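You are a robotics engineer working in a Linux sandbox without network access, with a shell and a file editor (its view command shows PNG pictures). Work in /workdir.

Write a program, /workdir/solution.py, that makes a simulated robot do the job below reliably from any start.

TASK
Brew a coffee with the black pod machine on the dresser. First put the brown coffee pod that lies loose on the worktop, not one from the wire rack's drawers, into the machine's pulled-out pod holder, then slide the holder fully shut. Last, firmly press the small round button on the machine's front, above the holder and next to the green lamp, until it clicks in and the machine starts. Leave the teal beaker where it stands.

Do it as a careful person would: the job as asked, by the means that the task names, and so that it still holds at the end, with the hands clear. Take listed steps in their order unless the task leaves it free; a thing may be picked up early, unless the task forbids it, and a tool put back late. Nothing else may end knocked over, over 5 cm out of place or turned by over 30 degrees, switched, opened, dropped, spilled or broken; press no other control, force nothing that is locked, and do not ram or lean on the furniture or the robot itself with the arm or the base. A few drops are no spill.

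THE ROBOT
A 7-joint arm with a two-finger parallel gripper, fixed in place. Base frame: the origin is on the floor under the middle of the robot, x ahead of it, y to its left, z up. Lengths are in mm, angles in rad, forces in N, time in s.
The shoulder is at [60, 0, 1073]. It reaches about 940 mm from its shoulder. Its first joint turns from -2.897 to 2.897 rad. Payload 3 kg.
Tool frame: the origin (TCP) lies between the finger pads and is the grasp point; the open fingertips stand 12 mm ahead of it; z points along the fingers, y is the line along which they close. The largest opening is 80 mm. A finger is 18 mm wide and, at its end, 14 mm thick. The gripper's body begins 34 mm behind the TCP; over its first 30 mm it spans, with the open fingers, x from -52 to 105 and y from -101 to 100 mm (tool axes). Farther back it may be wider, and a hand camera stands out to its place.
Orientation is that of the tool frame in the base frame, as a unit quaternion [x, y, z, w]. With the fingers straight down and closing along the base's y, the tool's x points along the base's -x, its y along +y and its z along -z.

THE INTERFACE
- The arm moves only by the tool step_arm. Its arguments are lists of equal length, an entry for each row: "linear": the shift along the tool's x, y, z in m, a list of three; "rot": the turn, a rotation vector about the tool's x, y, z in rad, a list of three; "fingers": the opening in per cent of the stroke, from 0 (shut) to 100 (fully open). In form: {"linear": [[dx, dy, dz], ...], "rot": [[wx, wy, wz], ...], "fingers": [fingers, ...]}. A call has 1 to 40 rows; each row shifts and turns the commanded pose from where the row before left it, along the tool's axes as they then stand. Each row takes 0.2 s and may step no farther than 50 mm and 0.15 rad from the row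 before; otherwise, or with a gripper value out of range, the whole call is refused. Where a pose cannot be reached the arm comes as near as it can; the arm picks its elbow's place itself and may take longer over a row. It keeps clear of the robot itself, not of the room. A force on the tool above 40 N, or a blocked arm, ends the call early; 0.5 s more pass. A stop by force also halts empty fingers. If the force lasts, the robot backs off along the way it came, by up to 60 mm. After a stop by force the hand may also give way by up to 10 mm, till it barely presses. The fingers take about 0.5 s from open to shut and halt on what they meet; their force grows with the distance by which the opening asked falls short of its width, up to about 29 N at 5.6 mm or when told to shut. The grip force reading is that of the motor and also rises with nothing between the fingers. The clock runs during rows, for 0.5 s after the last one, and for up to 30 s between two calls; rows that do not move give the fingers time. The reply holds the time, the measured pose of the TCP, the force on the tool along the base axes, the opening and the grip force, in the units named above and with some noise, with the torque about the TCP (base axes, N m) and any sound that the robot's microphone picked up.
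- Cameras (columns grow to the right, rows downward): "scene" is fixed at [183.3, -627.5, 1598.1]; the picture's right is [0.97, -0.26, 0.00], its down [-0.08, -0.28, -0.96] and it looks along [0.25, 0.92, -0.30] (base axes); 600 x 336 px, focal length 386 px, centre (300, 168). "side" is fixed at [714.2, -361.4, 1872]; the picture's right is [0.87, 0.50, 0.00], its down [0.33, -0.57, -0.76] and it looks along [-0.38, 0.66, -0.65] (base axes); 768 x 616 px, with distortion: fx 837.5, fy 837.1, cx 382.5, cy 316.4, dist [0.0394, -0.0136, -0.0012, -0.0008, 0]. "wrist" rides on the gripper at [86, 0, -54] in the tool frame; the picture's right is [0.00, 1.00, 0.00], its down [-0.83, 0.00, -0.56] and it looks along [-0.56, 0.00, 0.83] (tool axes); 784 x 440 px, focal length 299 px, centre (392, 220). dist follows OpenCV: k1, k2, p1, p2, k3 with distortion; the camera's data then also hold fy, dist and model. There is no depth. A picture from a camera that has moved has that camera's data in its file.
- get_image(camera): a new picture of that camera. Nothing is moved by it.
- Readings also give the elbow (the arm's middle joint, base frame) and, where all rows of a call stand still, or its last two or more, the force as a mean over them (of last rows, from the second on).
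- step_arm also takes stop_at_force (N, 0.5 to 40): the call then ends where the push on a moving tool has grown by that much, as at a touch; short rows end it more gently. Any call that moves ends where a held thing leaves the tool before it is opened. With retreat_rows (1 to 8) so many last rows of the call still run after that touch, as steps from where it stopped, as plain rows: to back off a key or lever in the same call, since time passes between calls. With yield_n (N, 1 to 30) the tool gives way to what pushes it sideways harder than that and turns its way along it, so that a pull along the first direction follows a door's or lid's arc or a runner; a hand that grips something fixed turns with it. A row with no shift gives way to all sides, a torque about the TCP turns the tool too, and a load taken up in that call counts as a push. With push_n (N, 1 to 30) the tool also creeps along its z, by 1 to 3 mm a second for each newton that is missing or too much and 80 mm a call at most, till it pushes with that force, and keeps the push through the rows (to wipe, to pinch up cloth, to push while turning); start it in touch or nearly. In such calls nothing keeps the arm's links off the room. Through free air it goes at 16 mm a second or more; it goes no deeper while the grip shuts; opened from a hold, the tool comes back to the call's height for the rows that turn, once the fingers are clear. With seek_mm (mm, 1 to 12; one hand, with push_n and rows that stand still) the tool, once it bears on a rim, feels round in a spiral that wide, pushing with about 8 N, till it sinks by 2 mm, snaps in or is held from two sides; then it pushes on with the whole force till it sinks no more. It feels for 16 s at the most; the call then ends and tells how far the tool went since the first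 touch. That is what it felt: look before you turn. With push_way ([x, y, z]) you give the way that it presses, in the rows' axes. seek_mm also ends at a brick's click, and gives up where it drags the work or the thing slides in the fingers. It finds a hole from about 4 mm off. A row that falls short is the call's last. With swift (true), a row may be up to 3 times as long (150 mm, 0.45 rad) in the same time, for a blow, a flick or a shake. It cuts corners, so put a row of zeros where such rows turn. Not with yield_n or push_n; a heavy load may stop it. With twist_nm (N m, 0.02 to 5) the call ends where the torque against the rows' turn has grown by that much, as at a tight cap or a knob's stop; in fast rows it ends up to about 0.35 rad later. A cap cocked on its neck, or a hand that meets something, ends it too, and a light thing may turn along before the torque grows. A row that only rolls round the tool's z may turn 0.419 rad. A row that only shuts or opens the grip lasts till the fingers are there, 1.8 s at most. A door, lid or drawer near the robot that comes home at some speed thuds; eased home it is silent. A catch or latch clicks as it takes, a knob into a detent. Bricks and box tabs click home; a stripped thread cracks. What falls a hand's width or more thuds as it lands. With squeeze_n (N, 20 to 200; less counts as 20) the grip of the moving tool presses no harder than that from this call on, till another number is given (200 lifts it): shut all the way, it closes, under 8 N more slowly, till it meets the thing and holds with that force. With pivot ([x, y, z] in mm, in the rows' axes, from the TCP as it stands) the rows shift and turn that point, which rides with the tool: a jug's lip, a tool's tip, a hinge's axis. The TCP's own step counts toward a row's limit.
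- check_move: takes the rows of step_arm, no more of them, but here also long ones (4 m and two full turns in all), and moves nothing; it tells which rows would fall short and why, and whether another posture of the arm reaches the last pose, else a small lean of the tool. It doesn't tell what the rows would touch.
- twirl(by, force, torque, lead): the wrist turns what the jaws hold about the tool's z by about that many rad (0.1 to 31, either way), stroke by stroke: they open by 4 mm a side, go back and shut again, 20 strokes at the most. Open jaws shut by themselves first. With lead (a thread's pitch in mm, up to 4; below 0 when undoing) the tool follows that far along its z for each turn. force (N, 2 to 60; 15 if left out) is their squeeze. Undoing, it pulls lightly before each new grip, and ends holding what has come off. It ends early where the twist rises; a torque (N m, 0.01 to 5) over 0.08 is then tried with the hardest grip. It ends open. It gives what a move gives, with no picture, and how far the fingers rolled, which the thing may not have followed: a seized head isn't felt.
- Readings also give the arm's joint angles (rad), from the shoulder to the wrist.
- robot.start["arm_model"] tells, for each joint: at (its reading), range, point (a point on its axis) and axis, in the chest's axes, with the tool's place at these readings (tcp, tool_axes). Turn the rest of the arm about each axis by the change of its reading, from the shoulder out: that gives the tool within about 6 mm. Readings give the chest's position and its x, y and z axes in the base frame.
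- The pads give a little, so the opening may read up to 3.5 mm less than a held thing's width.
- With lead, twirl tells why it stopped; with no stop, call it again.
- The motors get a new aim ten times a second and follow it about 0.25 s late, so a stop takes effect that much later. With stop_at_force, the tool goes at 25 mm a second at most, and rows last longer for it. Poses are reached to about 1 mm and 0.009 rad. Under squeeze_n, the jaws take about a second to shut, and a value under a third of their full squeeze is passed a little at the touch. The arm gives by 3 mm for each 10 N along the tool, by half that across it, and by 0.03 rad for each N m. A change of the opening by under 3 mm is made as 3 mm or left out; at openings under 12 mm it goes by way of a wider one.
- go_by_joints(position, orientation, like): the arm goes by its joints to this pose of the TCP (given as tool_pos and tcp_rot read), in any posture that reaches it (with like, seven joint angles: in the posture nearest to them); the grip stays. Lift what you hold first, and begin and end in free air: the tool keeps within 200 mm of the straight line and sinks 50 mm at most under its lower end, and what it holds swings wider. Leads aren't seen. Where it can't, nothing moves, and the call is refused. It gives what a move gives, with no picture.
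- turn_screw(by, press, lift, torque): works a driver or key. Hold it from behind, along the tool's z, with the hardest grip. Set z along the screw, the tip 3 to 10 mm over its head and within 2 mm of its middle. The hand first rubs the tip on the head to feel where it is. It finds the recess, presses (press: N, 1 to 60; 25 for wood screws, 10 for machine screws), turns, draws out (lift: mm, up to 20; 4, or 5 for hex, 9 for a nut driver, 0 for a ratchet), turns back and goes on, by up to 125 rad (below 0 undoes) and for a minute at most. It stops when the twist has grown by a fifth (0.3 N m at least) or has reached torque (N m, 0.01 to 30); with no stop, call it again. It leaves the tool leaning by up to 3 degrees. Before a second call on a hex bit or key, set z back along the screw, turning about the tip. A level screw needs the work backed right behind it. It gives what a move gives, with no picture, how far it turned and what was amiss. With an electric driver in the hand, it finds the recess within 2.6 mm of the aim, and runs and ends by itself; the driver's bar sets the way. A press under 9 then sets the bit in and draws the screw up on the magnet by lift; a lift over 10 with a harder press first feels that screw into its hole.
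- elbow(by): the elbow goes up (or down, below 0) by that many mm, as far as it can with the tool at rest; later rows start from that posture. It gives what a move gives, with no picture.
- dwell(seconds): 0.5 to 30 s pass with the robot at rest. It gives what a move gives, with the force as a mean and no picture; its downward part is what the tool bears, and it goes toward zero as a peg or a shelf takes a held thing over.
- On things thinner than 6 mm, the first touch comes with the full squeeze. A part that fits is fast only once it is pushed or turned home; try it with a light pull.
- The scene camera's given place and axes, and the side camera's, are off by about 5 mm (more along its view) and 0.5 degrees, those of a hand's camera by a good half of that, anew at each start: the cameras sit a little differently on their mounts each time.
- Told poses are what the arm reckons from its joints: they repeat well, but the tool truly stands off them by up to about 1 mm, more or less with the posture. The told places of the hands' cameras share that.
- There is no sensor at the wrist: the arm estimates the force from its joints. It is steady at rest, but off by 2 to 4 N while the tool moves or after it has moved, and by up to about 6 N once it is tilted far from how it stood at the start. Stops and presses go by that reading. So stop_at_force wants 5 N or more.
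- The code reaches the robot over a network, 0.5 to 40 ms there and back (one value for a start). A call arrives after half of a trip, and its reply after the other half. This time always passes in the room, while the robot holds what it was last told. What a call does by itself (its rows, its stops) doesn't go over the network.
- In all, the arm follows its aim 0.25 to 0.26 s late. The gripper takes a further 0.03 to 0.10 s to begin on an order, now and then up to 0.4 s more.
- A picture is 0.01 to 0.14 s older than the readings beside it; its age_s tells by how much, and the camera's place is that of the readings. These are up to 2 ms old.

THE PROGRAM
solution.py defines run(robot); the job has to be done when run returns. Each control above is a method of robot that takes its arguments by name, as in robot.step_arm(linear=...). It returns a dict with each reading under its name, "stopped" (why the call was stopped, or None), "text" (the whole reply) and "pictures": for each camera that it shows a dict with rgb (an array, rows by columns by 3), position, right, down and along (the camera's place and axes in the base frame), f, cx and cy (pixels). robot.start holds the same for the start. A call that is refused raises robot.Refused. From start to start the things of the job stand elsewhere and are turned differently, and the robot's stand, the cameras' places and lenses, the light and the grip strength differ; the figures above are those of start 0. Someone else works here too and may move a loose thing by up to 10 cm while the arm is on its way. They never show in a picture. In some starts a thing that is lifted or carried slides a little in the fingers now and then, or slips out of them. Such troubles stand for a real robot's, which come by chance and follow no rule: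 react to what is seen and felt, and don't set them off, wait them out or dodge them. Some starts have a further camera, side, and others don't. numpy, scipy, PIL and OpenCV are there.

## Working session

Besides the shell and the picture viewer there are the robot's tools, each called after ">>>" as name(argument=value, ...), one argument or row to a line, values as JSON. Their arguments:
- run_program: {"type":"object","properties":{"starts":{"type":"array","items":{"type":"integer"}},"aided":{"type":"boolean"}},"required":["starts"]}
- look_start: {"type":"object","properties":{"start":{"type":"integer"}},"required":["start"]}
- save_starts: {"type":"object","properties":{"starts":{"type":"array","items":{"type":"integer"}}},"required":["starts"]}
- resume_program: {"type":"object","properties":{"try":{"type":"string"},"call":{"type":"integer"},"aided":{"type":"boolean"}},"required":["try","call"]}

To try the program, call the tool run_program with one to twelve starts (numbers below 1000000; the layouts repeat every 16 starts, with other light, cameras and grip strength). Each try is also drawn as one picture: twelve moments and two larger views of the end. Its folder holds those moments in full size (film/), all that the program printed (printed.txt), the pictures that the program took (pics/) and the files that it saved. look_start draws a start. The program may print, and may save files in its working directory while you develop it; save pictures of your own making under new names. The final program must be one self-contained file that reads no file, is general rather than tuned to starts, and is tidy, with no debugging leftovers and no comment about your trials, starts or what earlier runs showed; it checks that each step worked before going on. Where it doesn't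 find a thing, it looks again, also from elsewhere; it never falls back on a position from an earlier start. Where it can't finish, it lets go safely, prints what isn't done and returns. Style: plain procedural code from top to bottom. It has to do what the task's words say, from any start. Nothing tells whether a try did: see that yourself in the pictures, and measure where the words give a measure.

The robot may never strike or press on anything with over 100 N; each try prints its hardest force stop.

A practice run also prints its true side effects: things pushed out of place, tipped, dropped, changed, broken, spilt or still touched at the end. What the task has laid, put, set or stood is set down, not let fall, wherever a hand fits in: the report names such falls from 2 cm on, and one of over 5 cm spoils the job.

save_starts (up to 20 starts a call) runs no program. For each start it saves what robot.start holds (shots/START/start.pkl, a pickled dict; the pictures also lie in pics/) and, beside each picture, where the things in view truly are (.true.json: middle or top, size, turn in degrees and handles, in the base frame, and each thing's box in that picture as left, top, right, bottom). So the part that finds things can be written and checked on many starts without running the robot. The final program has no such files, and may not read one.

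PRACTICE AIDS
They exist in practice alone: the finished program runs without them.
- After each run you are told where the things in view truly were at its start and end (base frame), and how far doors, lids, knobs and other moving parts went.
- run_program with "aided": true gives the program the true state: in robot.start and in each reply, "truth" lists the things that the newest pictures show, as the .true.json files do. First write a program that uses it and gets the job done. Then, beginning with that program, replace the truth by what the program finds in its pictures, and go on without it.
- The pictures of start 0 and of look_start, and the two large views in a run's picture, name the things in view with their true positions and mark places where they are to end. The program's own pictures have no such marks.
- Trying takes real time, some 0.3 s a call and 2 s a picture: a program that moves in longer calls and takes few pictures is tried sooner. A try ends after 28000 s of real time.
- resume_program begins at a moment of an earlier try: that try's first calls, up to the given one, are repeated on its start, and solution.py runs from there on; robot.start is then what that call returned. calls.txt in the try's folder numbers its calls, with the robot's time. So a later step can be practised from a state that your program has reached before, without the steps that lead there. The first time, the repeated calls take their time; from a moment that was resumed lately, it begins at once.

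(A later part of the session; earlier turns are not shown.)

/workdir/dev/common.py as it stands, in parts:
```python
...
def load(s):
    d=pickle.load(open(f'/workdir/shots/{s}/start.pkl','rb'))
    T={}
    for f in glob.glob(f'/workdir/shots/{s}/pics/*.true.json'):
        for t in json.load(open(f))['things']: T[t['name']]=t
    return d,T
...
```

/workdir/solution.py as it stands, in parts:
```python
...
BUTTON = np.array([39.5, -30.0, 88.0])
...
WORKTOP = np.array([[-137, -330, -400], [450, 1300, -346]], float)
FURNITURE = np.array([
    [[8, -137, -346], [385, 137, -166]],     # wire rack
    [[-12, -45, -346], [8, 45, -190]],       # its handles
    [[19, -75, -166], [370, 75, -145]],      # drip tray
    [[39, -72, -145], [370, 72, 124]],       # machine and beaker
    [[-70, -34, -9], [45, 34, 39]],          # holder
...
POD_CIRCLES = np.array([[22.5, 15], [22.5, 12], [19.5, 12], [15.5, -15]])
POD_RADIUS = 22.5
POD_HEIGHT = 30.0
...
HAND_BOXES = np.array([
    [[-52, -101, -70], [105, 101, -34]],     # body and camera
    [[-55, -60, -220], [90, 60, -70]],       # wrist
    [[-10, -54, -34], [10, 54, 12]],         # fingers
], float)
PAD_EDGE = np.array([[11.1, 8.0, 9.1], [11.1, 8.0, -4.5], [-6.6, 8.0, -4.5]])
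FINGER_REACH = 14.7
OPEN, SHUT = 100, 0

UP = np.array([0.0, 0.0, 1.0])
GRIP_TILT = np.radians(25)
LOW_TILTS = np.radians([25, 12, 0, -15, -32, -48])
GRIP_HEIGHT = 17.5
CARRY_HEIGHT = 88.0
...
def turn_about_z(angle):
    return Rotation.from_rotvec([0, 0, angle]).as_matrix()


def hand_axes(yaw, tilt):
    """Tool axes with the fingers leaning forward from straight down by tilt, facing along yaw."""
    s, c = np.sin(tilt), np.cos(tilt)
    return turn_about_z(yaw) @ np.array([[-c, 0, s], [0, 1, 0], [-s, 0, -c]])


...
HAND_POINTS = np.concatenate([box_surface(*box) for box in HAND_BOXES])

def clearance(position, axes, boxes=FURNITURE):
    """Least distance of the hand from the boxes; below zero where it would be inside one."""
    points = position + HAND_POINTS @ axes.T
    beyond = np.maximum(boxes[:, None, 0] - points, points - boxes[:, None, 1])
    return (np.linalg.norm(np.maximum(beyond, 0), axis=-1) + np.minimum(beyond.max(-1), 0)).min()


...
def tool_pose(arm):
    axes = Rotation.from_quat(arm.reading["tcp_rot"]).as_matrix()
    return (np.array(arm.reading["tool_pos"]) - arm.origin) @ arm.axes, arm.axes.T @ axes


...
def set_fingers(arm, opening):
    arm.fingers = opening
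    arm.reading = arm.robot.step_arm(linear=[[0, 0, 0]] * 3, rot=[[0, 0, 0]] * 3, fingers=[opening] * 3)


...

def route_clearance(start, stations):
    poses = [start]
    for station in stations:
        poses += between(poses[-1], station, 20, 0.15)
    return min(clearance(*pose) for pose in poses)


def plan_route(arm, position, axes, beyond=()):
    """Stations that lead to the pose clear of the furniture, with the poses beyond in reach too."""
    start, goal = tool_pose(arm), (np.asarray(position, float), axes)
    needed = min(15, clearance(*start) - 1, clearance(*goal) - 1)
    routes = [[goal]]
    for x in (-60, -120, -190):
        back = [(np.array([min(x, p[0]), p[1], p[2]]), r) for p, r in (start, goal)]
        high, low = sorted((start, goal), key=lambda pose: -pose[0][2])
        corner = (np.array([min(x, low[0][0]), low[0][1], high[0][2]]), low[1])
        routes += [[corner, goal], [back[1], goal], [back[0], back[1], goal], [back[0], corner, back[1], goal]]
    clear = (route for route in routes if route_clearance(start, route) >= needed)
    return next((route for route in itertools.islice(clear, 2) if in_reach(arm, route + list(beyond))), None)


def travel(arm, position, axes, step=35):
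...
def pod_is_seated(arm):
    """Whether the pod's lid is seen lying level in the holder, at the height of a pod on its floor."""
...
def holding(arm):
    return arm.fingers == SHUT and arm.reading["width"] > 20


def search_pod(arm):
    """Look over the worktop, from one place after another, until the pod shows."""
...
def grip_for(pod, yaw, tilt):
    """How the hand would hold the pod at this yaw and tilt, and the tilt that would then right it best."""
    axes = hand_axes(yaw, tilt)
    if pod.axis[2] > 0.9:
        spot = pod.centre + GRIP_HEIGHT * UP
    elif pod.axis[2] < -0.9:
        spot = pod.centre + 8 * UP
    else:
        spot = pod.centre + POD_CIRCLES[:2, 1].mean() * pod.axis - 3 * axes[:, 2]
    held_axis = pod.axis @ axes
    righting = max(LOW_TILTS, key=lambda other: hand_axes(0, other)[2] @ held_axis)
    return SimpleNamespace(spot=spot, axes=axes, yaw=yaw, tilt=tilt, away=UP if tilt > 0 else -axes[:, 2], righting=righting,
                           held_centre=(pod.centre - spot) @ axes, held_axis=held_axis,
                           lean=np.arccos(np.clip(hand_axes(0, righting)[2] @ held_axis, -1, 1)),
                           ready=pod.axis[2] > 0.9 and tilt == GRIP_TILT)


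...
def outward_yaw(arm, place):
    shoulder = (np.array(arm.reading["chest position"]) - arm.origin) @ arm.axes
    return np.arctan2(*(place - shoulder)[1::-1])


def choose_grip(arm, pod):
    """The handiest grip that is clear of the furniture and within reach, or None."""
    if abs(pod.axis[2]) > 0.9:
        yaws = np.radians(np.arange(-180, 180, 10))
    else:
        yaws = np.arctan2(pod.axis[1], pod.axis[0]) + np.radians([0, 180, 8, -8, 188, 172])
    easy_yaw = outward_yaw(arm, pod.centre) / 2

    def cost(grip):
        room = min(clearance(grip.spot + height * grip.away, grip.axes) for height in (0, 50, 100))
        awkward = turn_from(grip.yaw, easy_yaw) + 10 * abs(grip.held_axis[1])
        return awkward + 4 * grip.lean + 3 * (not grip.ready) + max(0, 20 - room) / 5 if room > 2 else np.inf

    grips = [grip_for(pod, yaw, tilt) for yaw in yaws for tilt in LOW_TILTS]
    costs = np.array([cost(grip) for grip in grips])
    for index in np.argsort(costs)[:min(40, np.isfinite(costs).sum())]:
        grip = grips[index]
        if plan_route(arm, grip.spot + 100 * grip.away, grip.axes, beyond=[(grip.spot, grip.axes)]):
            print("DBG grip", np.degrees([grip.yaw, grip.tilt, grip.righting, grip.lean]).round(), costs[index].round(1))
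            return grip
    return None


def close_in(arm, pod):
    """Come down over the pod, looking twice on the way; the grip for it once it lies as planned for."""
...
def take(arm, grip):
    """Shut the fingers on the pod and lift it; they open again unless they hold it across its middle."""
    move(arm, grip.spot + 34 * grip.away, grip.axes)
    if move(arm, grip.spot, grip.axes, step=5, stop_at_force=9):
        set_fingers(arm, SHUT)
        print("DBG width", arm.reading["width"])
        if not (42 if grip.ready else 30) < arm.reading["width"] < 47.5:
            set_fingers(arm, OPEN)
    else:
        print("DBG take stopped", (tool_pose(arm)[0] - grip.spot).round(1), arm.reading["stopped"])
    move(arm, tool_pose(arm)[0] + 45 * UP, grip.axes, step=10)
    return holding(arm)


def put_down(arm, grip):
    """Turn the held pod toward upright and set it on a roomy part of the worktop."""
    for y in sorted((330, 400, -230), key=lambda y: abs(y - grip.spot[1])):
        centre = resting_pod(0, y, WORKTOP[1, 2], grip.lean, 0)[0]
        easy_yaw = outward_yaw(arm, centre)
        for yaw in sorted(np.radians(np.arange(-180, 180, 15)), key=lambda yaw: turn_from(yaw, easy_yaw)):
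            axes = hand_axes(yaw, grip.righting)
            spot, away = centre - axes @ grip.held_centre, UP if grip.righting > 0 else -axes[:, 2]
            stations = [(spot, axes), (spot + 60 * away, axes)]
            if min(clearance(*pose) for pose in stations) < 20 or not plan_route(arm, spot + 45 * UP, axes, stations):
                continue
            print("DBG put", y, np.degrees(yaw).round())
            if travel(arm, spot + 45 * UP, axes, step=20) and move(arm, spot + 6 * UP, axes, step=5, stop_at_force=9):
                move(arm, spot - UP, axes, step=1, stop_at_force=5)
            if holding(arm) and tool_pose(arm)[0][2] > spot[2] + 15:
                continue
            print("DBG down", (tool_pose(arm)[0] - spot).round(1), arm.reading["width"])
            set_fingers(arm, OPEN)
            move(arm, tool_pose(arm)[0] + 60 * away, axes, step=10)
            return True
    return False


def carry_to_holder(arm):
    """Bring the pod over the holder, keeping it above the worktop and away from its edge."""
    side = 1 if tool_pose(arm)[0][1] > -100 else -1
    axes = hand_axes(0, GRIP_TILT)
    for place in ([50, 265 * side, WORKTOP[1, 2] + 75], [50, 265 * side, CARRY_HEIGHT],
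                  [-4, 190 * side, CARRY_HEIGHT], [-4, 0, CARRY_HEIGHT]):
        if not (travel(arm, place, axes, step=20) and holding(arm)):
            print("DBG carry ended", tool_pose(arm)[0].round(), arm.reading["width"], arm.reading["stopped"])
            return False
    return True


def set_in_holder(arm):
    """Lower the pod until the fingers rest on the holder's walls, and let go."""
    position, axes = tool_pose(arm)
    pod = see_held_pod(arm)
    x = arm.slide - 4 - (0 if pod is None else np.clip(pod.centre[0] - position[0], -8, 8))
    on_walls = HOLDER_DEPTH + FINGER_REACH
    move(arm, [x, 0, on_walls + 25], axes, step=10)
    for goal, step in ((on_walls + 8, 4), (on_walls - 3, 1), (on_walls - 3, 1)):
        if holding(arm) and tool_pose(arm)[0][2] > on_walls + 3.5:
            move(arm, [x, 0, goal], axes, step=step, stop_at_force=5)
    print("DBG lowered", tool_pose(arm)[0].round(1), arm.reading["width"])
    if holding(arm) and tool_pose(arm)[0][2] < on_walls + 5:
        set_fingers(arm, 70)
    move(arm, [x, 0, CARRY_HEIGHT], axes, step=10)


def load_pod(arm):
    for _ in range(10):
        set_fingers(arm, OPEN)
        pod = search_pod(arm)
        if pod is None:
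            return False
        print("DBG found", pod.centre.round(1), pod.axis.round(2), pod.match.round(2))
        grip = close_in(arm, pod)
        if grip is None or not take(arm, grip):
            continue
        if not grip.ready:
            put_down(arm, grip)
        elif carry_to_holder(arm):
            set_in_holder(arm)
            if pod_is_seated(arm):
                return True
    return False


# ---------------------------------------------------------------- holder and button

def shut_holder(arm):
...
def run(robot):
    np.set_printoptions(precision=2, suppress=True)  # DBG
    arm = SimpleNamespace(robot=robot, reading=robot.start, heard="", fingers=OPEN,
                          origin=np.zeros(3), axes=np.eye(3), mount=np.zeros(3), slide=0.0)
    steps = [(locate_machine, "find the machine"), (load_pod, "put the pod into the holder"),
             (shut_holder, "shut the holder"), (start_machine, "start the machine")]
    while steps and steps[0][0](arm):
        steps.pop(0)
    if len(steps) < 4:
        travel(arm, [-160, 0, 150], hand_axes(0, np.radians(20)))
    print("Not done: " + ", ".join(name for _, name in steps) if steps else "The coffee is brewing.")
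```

```bash
cd /workdir && sed -n 340,458p solution.py
```

```text
    return refine_machine(views, np.array([[*spot, yaw, 0] for spot in spots for yaw in yaws]), from_front=False)


def adopt_frame(arm, fit):
    """Make the fitted machine's frame the working frame."""
    axes = turn_about_z(fit[3])
    arm.origin, arm.axes = arm.origin + arm.axes @ (fit[:3] - axes @ BUTTON), arm.axes @ axes
    arm.slide = fit[4]


def survey_machine(arm, turning):
    """Measure the machine's place and its holder's slide from both sides and from the front."""
    views = []
    for side in (1, -1):
        if travel(arm, [-130, 60 * side, 140], hand_axes(-0.25 * side, np.radians(30))):
            views.append(look(arm))
    if not views or not travel(arm, *FRONT_VIEW):
        return False
    views.append(look(arm))
    yaws = np.radians(np.arange(-10, 11, 2)) if turning else [0]
    shifts = grid(range(-12, 25, 4), range(-8, 9, 4), [0], yaws, np.arange(0, HOLDER_TRAVEL + 1, 5))
    fit = refine_machine(views, np.r_[BUTTON, 0, 0] + shifts, from_front=True, turning=turning)
    if fit is not None:
        adopt_frame(arm, fit)
    return fit is not None


def locate_machine(arm):
    """Find the beaker from afar, the machine from there, and calibrate the hand camera on the way."""
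    home, home_axes = tool_pose(arm)
    shoulder = np.array(arm.reading["chest position"])
    views = [reframed(view, arm.origin, arm.axes) for view in arm.robot.start["pictures"].values()]
    beaker = find_beaker(views)
    for yaw in (0.0, 0.7, -0.7, 1.4, -1.4):
        if beaker is None:
            move(arm, home, hand_axes(yaw, np.radians(15)))
            views.append(look(arm))
            beaker = find_beaker(views)
    if beaker is None:
        return False
    heading = np.arctan2(*(beaker - shoulder)[1::-1])
    for swings in ((-0.22, 0.22), (0.3, 0.6), (-0.3, -0.6)):
        views, shifts = [], []
        for swing in swings:
            place = beaker + turn_about_z(heading + swing) @ [-270, 0, 250]
            move(arm, place, hand_axes(heading + swing, np.radians(30)))
            raise_elbow(arm)
            views.append(look(arm))
            shift, quality = mount_error(views[-1], tool_pose(arm), arm.reading["width"])
            print("DBG mount", shift.round(1), round(quality, 2))
            if quality > 0.3:
                views[-1]["position"] = views[-1]["position"] + tool_pose(arm)[1] @ shift
                shifts.append(shift)
        if shifts:
            arm.mount = arm.mount + np.mean(shifts, 0)
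        fit = search_machine(views, beaker, heading + np.mean(swings))
        if fit is not None:
            adopt_frame(arm, fit)
            if survey_machine(arm, turning=True):
                return True
            arm.origin, arm.axes = np.zeros(3), np.eye(3)
    return False


# ---------------------------------------------------------------- seeing the pod

def resting_pod(x, y, level, tilt, heading):
    """Middle and axis of a pod that rests at this level, its lid tilted toward the heading."""
    axis = turn_about_z(heading) @ [np.sin(tilt), 0, np.cos(tilt)]
    lowest = min(height * np.cos(tilt) - radius * abs(np.sin(tilt)) for radius, height in POD_CIRCLES)
    return np.array([x, y, level - lowest]), axis


def brownness(view):
    red, _, blue = cv2.GaussianBlur(view["rgb"].astype(np.float32), (0, 0), 0.9).transpose(2, 0, 1)
    return (red - blue) / (red + blue + 20)


def open_surface(view, surface):
    """The pixels that show the top of this box with no furniture in the way."""
    height, width = view["rgb"].shape[:2]
    eye, lines = view["position"], rays(view, np.dstack(np.meshgrid(np.arange(width), np.arange(height)))) + 1e-9
    depth = (surface[1, 2] - eye[2]) / lines[..., 2]
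    hits = eye[:2] + depth[..., None] * lines[..., :2]
    free = (depth > 0) & (hits > surface[0, :2]).all(-1) & (hits < surface[1, :2]).all(-1)
    free[view["finger_row"]:] = False
    lines, depth, unhidden = lines[free], depth[free], True
    for low, high in FURNITURE[FURNITURE[:, 1, 2] > surface[1, 2]]:
        a, b = (low - 5 - eye) / lines, (high + 5 - eye) / lines
        enter, leave = np.minimum(a, b).max(-1), np.maximum(a, b).min(-1)
        unhidden &= (enter > leave) | (enter > depth) | (leave < 0)
    free[free] = unhidden
    return free


POD_POINTS = np.array([circle(height * UP, UP, radius) for radius, height in POD_CIRCLES])


def pod_patch(view, brown, centre):
    """The picture round this place at 0.6 mm a pixel, as evidence for the pod's body and for its lid."""
    size = 200
    zoom = (centre - view["position"]) @ view["along"] / view["f"] / 0.6
    corner = size / 2 - zoom * project(view, centre)
    brown = cv2.warpAffine(brown, np.c_[zoom * np.eye(2), corner], (size, size), borderValue=np.nan)
    known, brown = ~np.isnan(brown), np.nan_to_num(brown)
    filled = cv2.morphologyEx(brown, cv2.MORPH_CLOSE, cv2.getStructuringElement(cv2.MORPH_ELLIPSE, (23, 23)))
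    body = np.clip((filled - 0.16) / 0.12, -1, 1)
    lettering = (body > 0.3) & (brown < 0.6 * filled)
    return {**view, "f": view["f"] * zoom, "cx": view["cx"] * zoom + corner[0], "cy": view["cy"] * zoom + corner[1],
            "body": body * known, "lid": (2.0 * lettering - 0.2) * known}


def pod_match(patch, centre, axis):
    """How well a pod in this pose covers what is brown, and its lid what is lettered; about 1 at best."""
    turn = Rotation.align_vectors([axis], [UP])[0].as_matrix()
    pixels = np.round(16 * project(patch, centre + POD_POINTS @ turn.T)).clip(-1e5, 1e5).astype(np.int32)
    body, lid = np.zeros((2,) + patch["body"].shape, np.uint8)
    for mask, part in ((body, pixels[:2]), (body, pixels[2:]), (lid, pixels[:1])):
        cv2.fillConvexPoly(mask, cv2.convexHull(part.reshape(-1, 2)), 1, shift=4)
```

```bash
cd /workdir && ls runs dev shots/0 shots/0/pics start0/pics; cat shots/0/pics/*wrist*.true.json | head -c 3000
```

```text
dev:
aided1.py
base.py
cache.pkl
cache.py
common.py
mont.py
t1.py
t10.py
t11.py
t12.py
t13.py
t14.py
t15.py
t2.py
t3.py
t4.py
t5.py
t6.py
t7.py
t8.py
t9.py
v1.py
v2.py
vis.py

runs:
002_start4
003_start4
004_start12
004_start5
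004_start6
005_start0
005_start1
005_start10
005_start11
005_start13
005_start14
005_start15
005_start2
005_start3
005_start7
005_start8
005_start9
006_start11
007_start0
008_start0
008_start14
008_start7
009_start14
010_start0
010_start14

shots/0:
pics
start.pkl

shots/0/pics:
000_scene.json
000_scene.png
000_scene.true.json
000_side.json
000_side.png
000_side.true.json
000_wrist.json
000_wrist.png
000_wrist.true.json

start0/pics:
000_scene.json
000_scene.png
000_side.json
000_side.png
000_wrist.json
000_wrist.png
{"time_s": 0.0, "things": [{"name": "coffee pod", "centre": [401.0, 282.0, 925.0], "size": [46.0, 46.0, 30.0], "yaw": 118.0, "tilt": 0, "foot_top_z": [910.0, 940.0], "box": [504, 96, 529, 120]}, {"name": "coffee machine holder", "top": [570.0, 103.0, 1256.0], "size": [66.0, 54.0], "yaw": -135.0}, {"name": "pod holder", "centre": [561.0, 94.0, 1268.0], "handles": [[528.0, 62.0, 1273.0]], "moves": "slides", "axis": [-0.71, -0.71, 0.0], "now": 85.0, "shut_open": [0.0, 85.0], "box": [400, 253, 481, 324]}, {"name": "coffee button", "centre": [620.0, 111.0, 1344.0], "handles": [[619.0, 110.0, 1344.0]], "moves": "slides", "axis": [0.71, 0.71, 0.0], "now": -0.0, "shut_open": [0.0, 3.0], "box": [447, 353, 459, 368]}]}
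```

View /workdir/start0/pics/000_side.png

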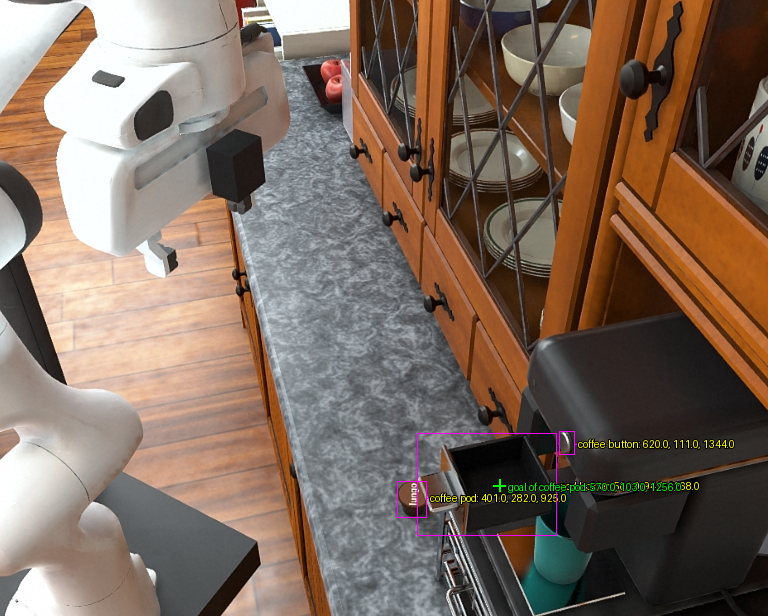

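View /workdir/start0/pics/000_scene.png

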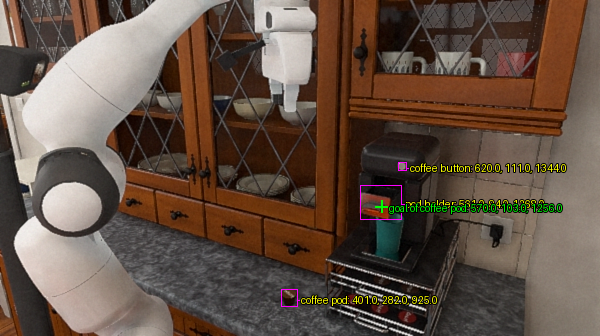

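```bash
cd /workdir && cat > dev/t16.py <<'EOF'
import pickle, json, numpy as np, glob
for s in range(16):
    st = pickle.load(open(f'shots/{s}/start.pkl','rb'))
    things={}
    for f in glob.glob(f'shots/{s}/pics/*.true.json'):
        for t in json.load(open(f))['things']: things[t['name']]=t
    h=things.get('coffee machine holder'); ph=things.get('pod holder'); pod=things.get('coffee pod')
    ax=-np.array(ph['axis']); yaw=np.arctan2(ax[1],ax[0])
    R=np.array([[np.cos(yaw),-np.sin(yaw),0],[np.sin(yaw),np.cos(yaw),0],[0,0,1]])
    o=np.array(h['top'])
    sh=np.array(st['chest position'])
    print(s, 'yaw',round(np.degrees(yaw)), 'chest',((sh-o)@R).round(), 'pod', None if pod is None else ((np.array(pod['centre'])-o)@R).round(), list(st['pictures']))
print(st['arm_model'])
EOF
python3 dev/t16.py; cat runs/010_start14/printed.txt | head -60
```

```text
0 yaw 45 chest [-476.  330. -183.] pod [   7.  246. -331.] ['scene', 'wrist', 'side']
1 yaw 0 chest [-676.   30. -183.] pod [ -59.  474. -331.] ['scene', 'wrist', 'side']
2 yaw 0 chest [-426. -320. -183.] pod [-108.  402. -331.] ['scene', 'wrist', 'side']
3 yaw 0 chest [-726.  -20. -183.] pod [ -74.  284. -331.] ['scene', 'wrist', 'side']
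4 yaw 45 chest [-626.  380. -183.] pod [ -69.  344. -331.] ['scene', 'wrist', 'side']
5 yaw -45 chest [-477. -270. -183.] pod [ -42.  470. -331.] ['scene', 'wrist', 'side']
6 yaw -45 chest [-376. -270. -183.] pod [ -50.  309. -331.] ['scene', 'wrist', 'side']
7 yaw 0 chest [-626.  280. -183.] pod [  32.  363. -331.] ['scene', 'wrist', 'side']
8 yaw 45 chest [-676.   30. -183.] pod [ -36.  469. -331.] ['scene', 'wrist', 'side']
9 yaw -45 chest [-725.  -20. -183.] pod [  -5.  364. -331.] ['scene', 'wrist', 'side']
10 yaw 0 chest [-726.   30. -183.] pod [  13.  314. -331.] ['scene', 'wrist', 'side']
11 yaw 45 chest [-576.  230. -183.] pod [-107.  476. -331.] ['scene', 'wrist', 'side']
12 yaw 45 chest [-726.  -20. -183.] pod [ -90.  462. -331.] ['scene', 'wrist', 'side']
13 yaw -45 chest [-426. -320. -183.] pod [ -89.  424. -331.] ['scene', 'wrist', 'side']
14 yaw -90 chest [-476. -370. -183.] pod [  10.  303. -331.] ['scene', 'wrist', 'side']
15 yaw 0 chest [-726.   30. -183.] pod [  -5.  284. -331.] ['scene', 'wrist', 'side']
{'at': [0.24138, -0.4468, 0.10053, 1.35385, 0.05533, 2.23053, 0.36739], 'range': [[-2.86234, 2.86234], [-1.72788, 1.72788], [-2.86234, 2.86234], [0.10472, 3.03687], [-2.86234, 2.86234], [-0.57596, 3.12414], [-3.64774, 2.07694]], 'point': [[60.0, 0.0, 0.0], [60.0, 0.0, 0.0], [-72.6, -32.6, 285.0], [-2.7, -6.9, 320.4], [231.5, 87.7, 621.2], [231.5, 87.7, 621.2], [313.8, 119.3, 514.3]], 'axis': [[0.0, 0.0, 1.0], [-0.239, 0.971, 0.0], [-0.4196, -0.1033, 0.9018], [-0.3258, 0.9444, -0.0434], [0.7371, 0.2825, 0.614], [-0.3581, 0.9337, 0.0003], [0.0012, 0.0007, -1.0]], 'slides': [False, False, False, False, False, False, False], 'tcp': [313.9, 119.4, 414.3], 'tool_axes': [[-1.0, 0.0012, -0.0012], [0.0012, 1.0, 0.0007], [0.0012, 0.0007, -1.0]]}
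DBG elbow [-1.881, -0.935, 0.463] [-1.269, -0.778, 0.199] 1.5
DBG mount [-2.3 -0.6  1.5] 0.82
DBG mount [-2.5 -1.   1.1] 0.82
DBG machine [ 340.19 -518.39 1342.4    -1.55    0.  ] [0.79 0.54]
DBG elbow [-1.504, -0.309, 0.738] [-1.129, -0.237, 0.464] 1.3
DBG machine [ 36.22 -30.28  88.51  -0.02   0.12] [0.8  0.77]
DBG fits [0.87 0.69 0.71 0.83 0.88]
DBG found [  10.4  299.5 -331. ] [0. 0. 1.] 0.87
DBG grip [30. 25. 25.  0.] 0.1
DBG fits [1.06 0.75 0.81 0.96 1.04]
DBG fits [0.88 0.64 0.64 0.73 0.75]
DBG fits [0.95 0.68 0.69 0.81 0.85]
DBG pod [   9.6  303.  -331. ] [0. 0. 1.] 0.95
DBG width 44.5
DBG travel failed [ 50. 265.  88.] True None [  50.  264. -271.]
DBG carry ended [  50.  264. -271.] 44.5 None
DBG fits [0.78 0.66 0.71 0.89 0.79]
DBG found [  12.4  265.5 -327.1] [-0.96  0.1   0.26] 0.89
DBG grip [354.  25. -48.   2.] 3.7
DBG fits [0.94 0.86 0.87 1.13 0.99]
DBG fits [1.01 0.87 1.04 1.27 1.27]
DBG fits [0.99 0.89 0.98 1.22 1.22]
DBG pod [  11.4  268.5 -327.1] [-0.96  0.12  0.26] 1.22
DBG width 44.5
DBG put 330 150.0
DBG down [-0.6  0.1  2. ] 44.5
DBG fits [0.88 0.69 0.73 0.82 0.84]
DBG found [  -1.2  328.  -331. ] [0. 0. 1.] 0.88
DBG grip [30. 25. 25.  0.] 0.0
DBG fits [1.05 0.75 0.82 0.96 0.95]
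DBG fits [0.93 0.67 0.68 0.74 0.75]
DBG fits [0.98 0.7  0.73 0.83 0.83]
DBG pod [  -2.   330.6 -331. ] [0. 0. 1.] 0.98
DBG width 44.5
DBG travel failed [ 50. 265.  88.] True None [  50.  265. -271.]
DBG carry ended [  50.  265. -271.] 44.5 None
DBG fits [0.51 0.51 0.59 0.7  0.56]
DBG found [  36.5  274.6 -327.1] [-0.67  0.69  0.26] 0.7
DBG grip [314.  25. -48.   2.] 4.4
DBG fits [0.93 0.84 1.11 1.11 0.86]
DBG fits [1.01 0.86 1.25 1.25 1.  ]
DBG fits [0.97 0.87 1.2  1.2  0.95]
DBG pod [  34.9  279.2 -327.1] [-0.71  0.66  0.26] 1.2
DBG width 44.5
DBG put 330 -120.0
DBG elbow [-0.164, 0.733, -0.508] [-0.281, 0.695, -0.349] 1.0
DBG down [-0.  -0.5  1.2] 44.5
DBG elbow [-0.187, 0.056, -0.379] [-0.188, 0.056, -0.379] 0.8
DBG fits [0.82 0.66 0.7  0.83 0.84]
DBG found [   0.   325.9 -331. ] [0. 0. 1.] 0.82
DBG grip [30. 25. 25.  0.] 0.0
DBG elbow [-0.347, 0.649, -0.36] [-0.347, 0.649, -0.36] 0.8
DBG fits [1.05 0.75 0.81 0.99 1.  ]
DBG fits [0.91 0.66 0.68 0.76 0.78]
DBG fits [0.96 0.69 0.72 0.84 0.86]
DBG pod [  -0.6  328.5 -331. ] [0. 0. 1.] 0.96
DBG width 44.7
DBG elbow [-0.279, 0.754, -0.553] [-0.389, 0.717, -0.403] 1.0
DBG travel failed [ 50. 265.  88.] True None [  51.  265. -271.]
DBG carry ended [  51.  265. -271.] 44.7 None
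```

```bash
cd /workdir && cp solution.py dev/v3.py && python3 - <<'EOF'
s = open('solution.py').read()

def rep(a, b, n=1):
    global s
    assert s.count(a) >= 1, a
    if n == 1: assert s.count(a) == 1, (a, s.count(a))
    s = s.replace(a, b)

rep('''    [[-52, -101, -70], [105, 101, -34]],     # body and camera
    [[-55, -60, -220], [90, 60, -70]],       # wrist
    [[-10, -54, -34], [10, 54, 12]],         # fingers
], float)
''', '''    [[-10, -54, -34], [10, 54, 12]],         # fingers
    [[-26, -101, -65], [26, 101, -34]],      # body
    [[-35, -101, -110], [35, 101, -65]],
    [[-52, -26, -90], [105, 26, -34]],       # camera and connector
    [[-55, -92, -150], [55, 55, -100]],      # flange
], float)
UPPER_ARM, FOREARM, WRIST_OFFSET, WRIST_HEIGHT, ARM_RADIUS = 327.0, 393.0, 88.0, 207.0, 62.0
''')

rep('''def clearance(position, axes, boxes=FURNITURE):
    """Least distance of the hand from the boxes; below zero where it would be inside one."""
    points = position + HAND_POINTS @ axes.T
    beyond = np.maximum(boxes[:, None, 0] - points, points - boxes[:, None, 1])
    return (np.linalg.norm(np.maximum(beyond, 0), axis=-1) + np.minimum(beyond.max(-1), 0)).min()
''', '''def square_to(direction, vector):
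    """The unit vector square to the direction that is nearest to the vector."""
    rest = vector - (vector @ direction) * direction
    return rest / np.linalg.norm(rest)


def furniture_distance(points):
    beyond = np.maximum(FURNITURE[:, None, 0] - points, points - FURNITURE[:, None, 1])
    return (np.linalg.norm(np.maximum(beyond, 0), axis=-1) + np.minimum(beyond.max(-1), 0)).min()


def clearance(arm, position, axes):
    """Least distance of hand and forearm from the furniture with the elbow up; below zero inside it."""
    knuckle = position - WRIST_HEIGHT * axes[:, 2]
    wrist = knuckle + WRIST_OFFSET * square_to(axes[:, 2], arm.shoulder + 250 * UP - knuckle)
    reach = np.linalg.norm(wrist - arm.shoulder)
    outward = (wrist - arm.shoulder) / reach
    along = min(UPPER_ARM, (UPPER_ARM ** 2 - FOREARM ** 2 + reach ** 2) / (2 * reach))
    elbow = arm.shoulder + along * outward + np.sqrt(UPPER_ARM ** 2 - along ** 2) * square_to(outward, UP)
    links = np.concatenate([np.linspace(knuckle, wrist, 3), np.linspace(wrist, elbow, 10)])
    return min(furniture_distance(position + HAND_POINTS @ axes.T), furniture_distance(links) - ARM_RADIUS)
''')

rep('''def route_clearance(start, stations):''', '''def route_clearance(arm, start, stations):''')
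rep('''    return min(clearance(*pose) for pose in poses)''', '''    return min(clearance(arm, *pose) for pose in poses)''')
rep('''min(15, clearance(*start) - 1, clearance(*goal) - 1)''', '''min(15, clearance(arm, *start) - 1, clearance(arm, *goal) - 1)''')
rep('''route_clearance(start, route) >= needed''', '''route_clearance(arm, start, route) >= needed''')
rep('''min(clearance(grip.spot + height''', '''min(clearance(arm, grip.spot + height''')
rep('''min(clearance(*pose) for pose in stations) < 20''', '''min(clearance(arm, *pose) for pose in stations) < 20''')

rep('''    axes = turn_about_z(fit[3])
    arm.origin, arm.axes = arm.origin + arm.axes @ (fit[:3] - axes @ BUTTON), arm.axes @ axes
    arm.slide = fit[4]
''', '''    axes = turn_about_z(fit[3])
    arm.origin, arm.axes = arm.origin + arm.axes @ (fit[:3] - axes @ BUTTON), arm.axes @ axes
    arm.shoulder = (SHOULDER - arm.origin) @ arm.axes
    arm.slide = fit[4]
''')
rep('''    shoulder = np.array(arm.reading["chest position"])
    views = [reframed''', '''    views = [reframed''')
rep('''(beaker - shoulder)[1::-1]''', '''(beaker - SHOULDER)[1::-1]''')
rep('''    shoulder = (np.array(arm.reading["chest position"]) - arm.origin) @ arm.axes
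    return np.arctan2(*(place - shoulder)[1::-1])''', '''    return np.arctan2(*(place - arm.shoulder)[1::-1])''')
open('solution.py','w').write(s)
EOF
python3 - <<'EOF'
import pickle, numpy as np
for s in range(16):
    st = pickle.load(open(f'/workdir/shots/{s}/start.pkl','rb'))
    print(s, st['chest position'], st['arm_model']['point'][0], st['chest axes'], st['tool_pos'])
EOF
```

```text
0 [-0.1, -0.1, 1072.9] [60.0, 0.0, 0.0] [[1.0, 0.0, 0.0], [0.0, 1.0, 0.0], [0.0, 0.0, 1.0]] [334.2, 33.4, 1508.9]
1 [-0.1, -0.0, 1073.1] [60.0, 0.0, 0.0] [[1.0, 0.0, 0.0], [0.0, 1.0, 0.0], [0.0, 0.0, 1.0]] [335.5, -6.4, 1487.3]
2 [0.0, -0.0, 1072.9] [60.0, 0.0, 0.0] [[1.0, -0.0004, 0.0], [0.0004, 1.0, 0.0], [0.0, 0.0, 1.0]] [265.7, 205.9, 1487.5]
3 [0.0, -0.1, 1072.9] [60.0, 0.0, 0.0] [[1.0, 0.0, 0.0], [0.0, 1.0, 0.0], [0.0, 0.0, 1.0]] [321.3, 96.3, 1513.6]
4 [0.0, -0.2, 1073.0] [60.0, 0.0, 0.0] [[1.0, 0.0, 0.0], [0.0, 1.0, 0.0], [0.0, 0.0, 1.0]] [335.0, -20.1, 1487.3]
5 [-0.2, 0.2, 1072.9] [60.0, 0.0, 0.0] [[1.0, 0.0, 0.0], [0.0, 1.0, 0.0], [0.0, 0.0, 1.0]] [326.6, 76.5, 1487.3]
6 [0.0, -0.1, 1073.0] [60.0, 0.0, 0.0] [[1.0, 0.0, 0.0], [0.0, 1.0, 0.0], [0.0, 0.0, 1.0]] [254.1, 220.0, 1487.3]
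7 [0.1, -0.1, 1073.0] [60.0, 0.0, 0.0] [[1.0, 0.0, 0.0], [0.0, 1.0, 0.0], [0.0, 0.0, 1.0]] [301.0, -148.9, 1487.2]
8 [0.0, 0.0, 1073.0] [60.0, 0.0, 0.0] [[1.0, 0.0, 0.0], [0.0, 1.0, 0.0], [0.0, 0.0, 1.0]] [330.7, 57.7, 1487.3]
9 [0.1, -0.0, 1072.9] [60.0, 0.0, 0.0] [[1.0, 0.0, 0.0], [0.0, 1.0, 0.0], [0.0, 0.0, 1.0]] [263.4, -208.5, 1487.3]
10 [-0.0, -0.1, 1073.2] [60.0, 0.0, 0.0] [[1.0, -0.0004, 0.0], [0.0004, 1.0, 0.0], [0.0, 0.0, 1.0]] [290.3, 168.7, 1487.2]
11 [0.0, -0.0, 1072.8] [60.0, 0.0, 0.0] [[1.0, 0.0, 0.0], [0.0, 1.0, 0.0], [0.0, 0.0, 1.0]] [300.1, 151.0, 1508.6]
12 [-0.1, -0.0, 1073.0] [60.0, 0.0, 0.0] [[1.0, 0.0002, 0.0], [-0.0002, 1.0, 0.0], [0.0, 0.0, 1.0]] [229.5, 245.3, 1487.2]
13 [-0.0, -0.1, 1072.9] [60.0, 0.0, 0.0] [[1.0, 0.0, 0.0], [0.0, 1.0, 0.0], [0.0, 0.0, 1.0]] [257.7, 215.3, 1487.2]
14 [0.2, -0.1, 1073.0] [60.0, 0.0, 0.0] [[1.0, 0.0, 0.0], [0.0, 1.0, 0.0], [0.0, 0.0, 1.0]] [-12.3, -336.0, 1514.0]
15 [-0.2, 0.0, 1073.0] [60.0, 0.0, 0.0] [[1.0, 0.0, 0.0], [0.0, 1.0, 0.0], [0.0, 0.0, 1.0]] [313.8, 119.5, 1487.4]
```

```bash
cd /workdir && python3 - <<'EOF'
s = open('solution.py').read()

def rep(a, b):
    global s
    assert s.count(a) == 1, (a, s.count(a))
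    s = s.replace(a, b)

def cut(first, last, new):
    global s
    i, j = s.index(first), s.index(last)
    s = s[:i] + new + s[j:]

rep('''def adopt_frame(arm, fit):
    """Make the fitted machine's frame the working frame."""
    axes = turn_about_z(fit[3])
    arm.origin, arm.axes = arm.origin + arm.axes @ (fit[:3] - axes @ BUTTON), arm.axes @ axes
    arm.shoulder = (SHOULDER - arm.origin) @ arm.axes
    arm.slide = fit[4]
''', '''def set_frame(arm, origin, axes):
    arm.origin, arm.axes = origin, axes
    arm.shoulder = (SHOULDER_OFFSET + arm.reading["chest position"] - origin) @ axes


def adopt_frame(arm, fit):
    """Make the fitted machine's frame the working frame."""
    axes = turn_about_z(fit[3])
    set_frame(arm, arm.origin + arm.axes @ (fit[:3] - axes @ BUTTON), arm.axes @ axes)
    arm.slide = fit[4]
''')
rep('''(beaker - SHOULDER)[1::-1]''', '''(beaker - arm.shoulder)[1::-1]''')
rep('''            arm.origin, arm.axes = np.zeros(3), np.eye(3)
''', '''            set_frame(arm, np.zeros(3), np.eye(3))
''')
rep('''UPPER_ARM, FOREARM,''', '''SHOULDER_OFFSET = np.array([60.0, 0.0, 0.0])
UPPER_ARM, FOREARM,''')
rep('''    arm = SimpleNamespace(robot=robot, reading=robot.start, heard="", fingers=OPEN,
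                          origin=np.zeros(3), axes=np.eye(3), mount=np.zeros(3), slide=0.0)
''', '''    arm = SimpleNamespace(robot=robot, reading=robot.start, heard="", fingers=OPEN, mount=np.zeros(3), slide=0.0)
    set_frame(arm, np.zeros(3), np.eye(3))
''')

rep('''    axes = hand_axes(yaw, tilt)
    if pod.axis[2] > 0.9:
        spot = pod.centre + GRIP_HEIGHT * UP
    elif pod.axis[2] < -0.9:
        spot = pod.centre + 8 * UP
    else:
        spot = pod.centre + POD_CIRCLES[:2, 1].mean() * pod.axis - 3 * axes[:, 2]
    held_axis = pod.axis @ axes
''', '''    axes = hand_axes(yaw, tilt)
    held_axis = pod.axis @ axes
    by_ends = abs(held_axis[1]) > 0.7
    if pod.axis[2] > 0.9:
        spot = pod.centre + GRIP_HEIGHT * UP
    elif pod.axis[2] < -0.9:
        spot = pod.centre + 8 * UP
    elif by_ends:
        spot, held_axis = pod.centre + 3 * UP, np.round(held_axis)
    else:
        spot = pod.centre + POD_CIRCLES[:2, 1].mean() * pod.axis - 3 * axes[:, 2]
''')
rep('''                           ready=pod.axis[2] > 0.9 and tilt == GRIP_TILT)''',
    '''                           width=POD_HEIGHT if by_ends else 2 * POD_RADIUS,
                           ready=pod.axis[2] > 0.9 and tilt == GRIP_TILT)''')
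rep('''np.radians([0, 180, 8, -8, 188, 172])''', '''np.radians([0, 8, -8, 180, 188, 172, 90, 270])''')
rep('''        if not (42 if grip.ready else 30) < arm.reading["width"] < 47.5:''',
    '''        if not -(3 if grip.ready else 12) < arm.reading["width"] - grip.width < 3:''')

cut('def carry_to_holder(arm):', 'def set_in_holder(arm):', '''def carry_to_holder(arm):
    """Bring the pod over the holder, keeping it above the worktop and away from its edge."""
    side = np.array([1, 1 if tool_pose(arm)[0][1] > -100 else -1, 1])
    axes = hand_axes(0, GRIP_TILT)
    for x, top in itertools.product((50, 10, -30), (CARRY_HEIGHT, 0, -100)):
        places = side * [[x, 265, WORKTOP[1, 2] + 75], [x, 265, top], [-4, 190, CARRY_HEIGHT], [-4, 0, CARRY_HEIGHT]]
        if plan_route(arm, places[0], axes, beyond=[(place, axes) for place in places[1:]]):
            done = all(travel(arm, place, axes, step=20) and holding(arm) for place in places)
            if not done: print("DBG carry ended", x, top, tool_pose(arm)[0].round(), arm.reading["width"], arm.reading["stopped"])  # DBG
            return done
    return False


''')

cut('def load_pod(arm):', '# ---------------------------------------------------------------- holder and button', '''def load_pod(arm):
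    """Pick the pod up and set it in the holder; one that has fallen over is stood up first."""
    for _ in range(10):
        set_fingers(arm, OPEN)
        pod = search_pod(arm)
        if pod is None:
            return travel(arm, [-4, 0, CARRY_HEIGHT], hand_axes(0, GRIP_TILT)) and pod_is_seated(arm)
        print("DBG found", pod.centre.round(1), pod.axis.round(2), pod.match.round(2))
        grip = close_in(arm, pod)
        if grip is None or not take(arm, grip):
            continue
        if grip.ready and carry_to_holder(arm):
            set_in_holder(arm)
            if not holding(arm) and pod_is_seated(arm):
                return True
        if holding(arm) and not put_down(arm, grip):
            return False
    return False


''')
open('solution.py','w').write(s)
EOF
python3 -c "import solution" && sed -n '/^def take/,/^def shut_holder/p' solution.py
```

```text
def take(arm, grip):
    """Shut the fingers on the pod and lift it; they open again unless they hold it across its middle."""
    move(arm, grip.spot + 34 * grip.away, grip.axes)
    if move(arm, grip.spot, grip.axes, step=5, stop_at_force=9):
        set_fingers(arm, SHUT)
        print("DBG width", arm.reading["width"])
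        if not -(3 if grip.ready else 12) < arm.reading["width"] - grip.width < 3:
            set_fingers(arm, OPEN)
    else:
        print("DBG take stopped", (tool_pose(arm)[0] - grip.spot).round(1), arm.reading["stopped"])
    move(arm, tool_pose(arm)[0] + 45 * UP, grip.axes, step=10)
    return holding(arm)


def put_down(arm, grip):
    """Turn the held pod toward upright and set it on a roomy part of the worktop."""
    for y in sorted((330, 400, -230), key=lambda y: abs(y - grip.spot[1])):
        centre = resting_pod(0, y, WORKTOP[1, 2], grip.lean, 0)[0]
        easy_yaw = outward_yaw(arm, centre)
        for yaw in sorted(np.radians(np.arange(-180, 180, 15)), key=lambda yaw: turn_from(yaw, easy_yaw)):
            axes = hand_axes(yaw, grip.righting)
            spot, away = centre - axes @ grip.held_centre, UP if grip.righting > 0 else -axes[:, 2]
            stations = [(spot, axes), (spot + 60 * away, axes)]
            if min(clearance(arm, *pose) for pose in stations) < 20 or not plan_route(arm, spot + 45 * UP, axes, stations):
                continue
            print("DBG put", y, np.degrees(yaw).round())
            if travel(arm, spot + 45 * UP, axes, step=20) and move(arm, spot + 6 * UP, axes, step=5, stop_at_force=9):
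                move(arm, spot - UP, axes, step=1, stop_at_force=5)
            if holding(arm) and tool_pose(arm)[0][2] > spot[2] + 15:
                continue
            print("DBG down", (tool_pose(arm)[0] - spot).round(1), arm.reading["width"])
            set_fingers(arm, OPEN)
            move(arm, tool_pose(arm)[0] + 60 * away, axes, step=10)
            return True
    return False


def carry_to_holder(arm):
    """Bring the pod over the holder, keeping it above the worktop and away from its edge."""
    side = np.array([1, 1 if tool_pose(arm)[0][1] > -100 else -1, 1])
    axes = hand_axes(0, GRIP_TILT)
    for x, top in itertools.product((50, 10, -30), (CARRY_HEIGHT, 0, -100)):
        places = side * [[x, 265, WORKTOP[1, 2] + 75], [x, 265, top], [-4, 190, CARRY_HEIGHT], [-4, 0, CARRY_HEIGHT]]
        if plan_route(arm, places[0], axes, beyond=[(place, axes) for place in places[1:]]):
            done = all(travel(arm, place, axes, step=20) and holding(arm) for place in places)
            if not done: print("DBG carry ended", x, top, tool_pose(arm)[0].round(), arm.reading["width"], arm.reading["stopped"])  # DBG
            return done
    return False


def set_in_holder(arm):
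    """Lower the pod until the fingers rest on the holder's walls, and let go."""
    position, axes = tool_pose(arm)
    pod = see_held_pod(arm)
    x = arm.slide - 4 - (0 if pod is None else np.clip(pod.centre[0] - position[0], -8, 8))
    on_walls = HOLDER_DEPTH + FINGER_REACH
    move(arm, [x, 0, on_walls + 25], axes, step=10)
    for goal, step in ((on_walls + 8, 4), (on_walls - 3, 1), (on_walls - 3, 1)):
        if holding(arm) and tool_pose(arm)[0][2] > on_walls + 3.5:
            move(arm, [x, 0, goal], axes, step=step, stop_at_force=5)
    print("DBG lowered", tool_pose(arm)[0].round(1), arm.reading["width"])
    if holding(arm) and tool_pose(arm)[0][2] < on_walls + 5:
        set_fingers(arm, 70)
    move(arm, [x, 0, CARRY_HEIGHT], axes, step=10)


def load_pod(arm):
    """Pick the pod up and set it in the holder; one that has fallen over is stood up first."""
    for _ in range(10):
        set_fingers(arm, OPEN)
        pod = search_pod(arm)
        if pod is None:
            return travel(arm, [-4, 0, CARRY_HEIGHT], hand_axes(0, GRIP_TILT)) and pod_is_seated(arm)
        print("DBG found", pod.centre.round(1), pod.axis.round(2), pod.match.round(2))
        grip = close_in(arm, pod)
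        if grip is None or not take(arm, grip):
            continue
        if grip.ready and carry_to_holder(arm):
            set_in_holder(arm)
            if not holding(arm) and pod_is_seated(arm):
                return True
        if holding(arm) and not put_down(arm, grip):
            return False
    return False


# ---------------------------------------------------------------- holder and button

def shut_holder(arm):
```

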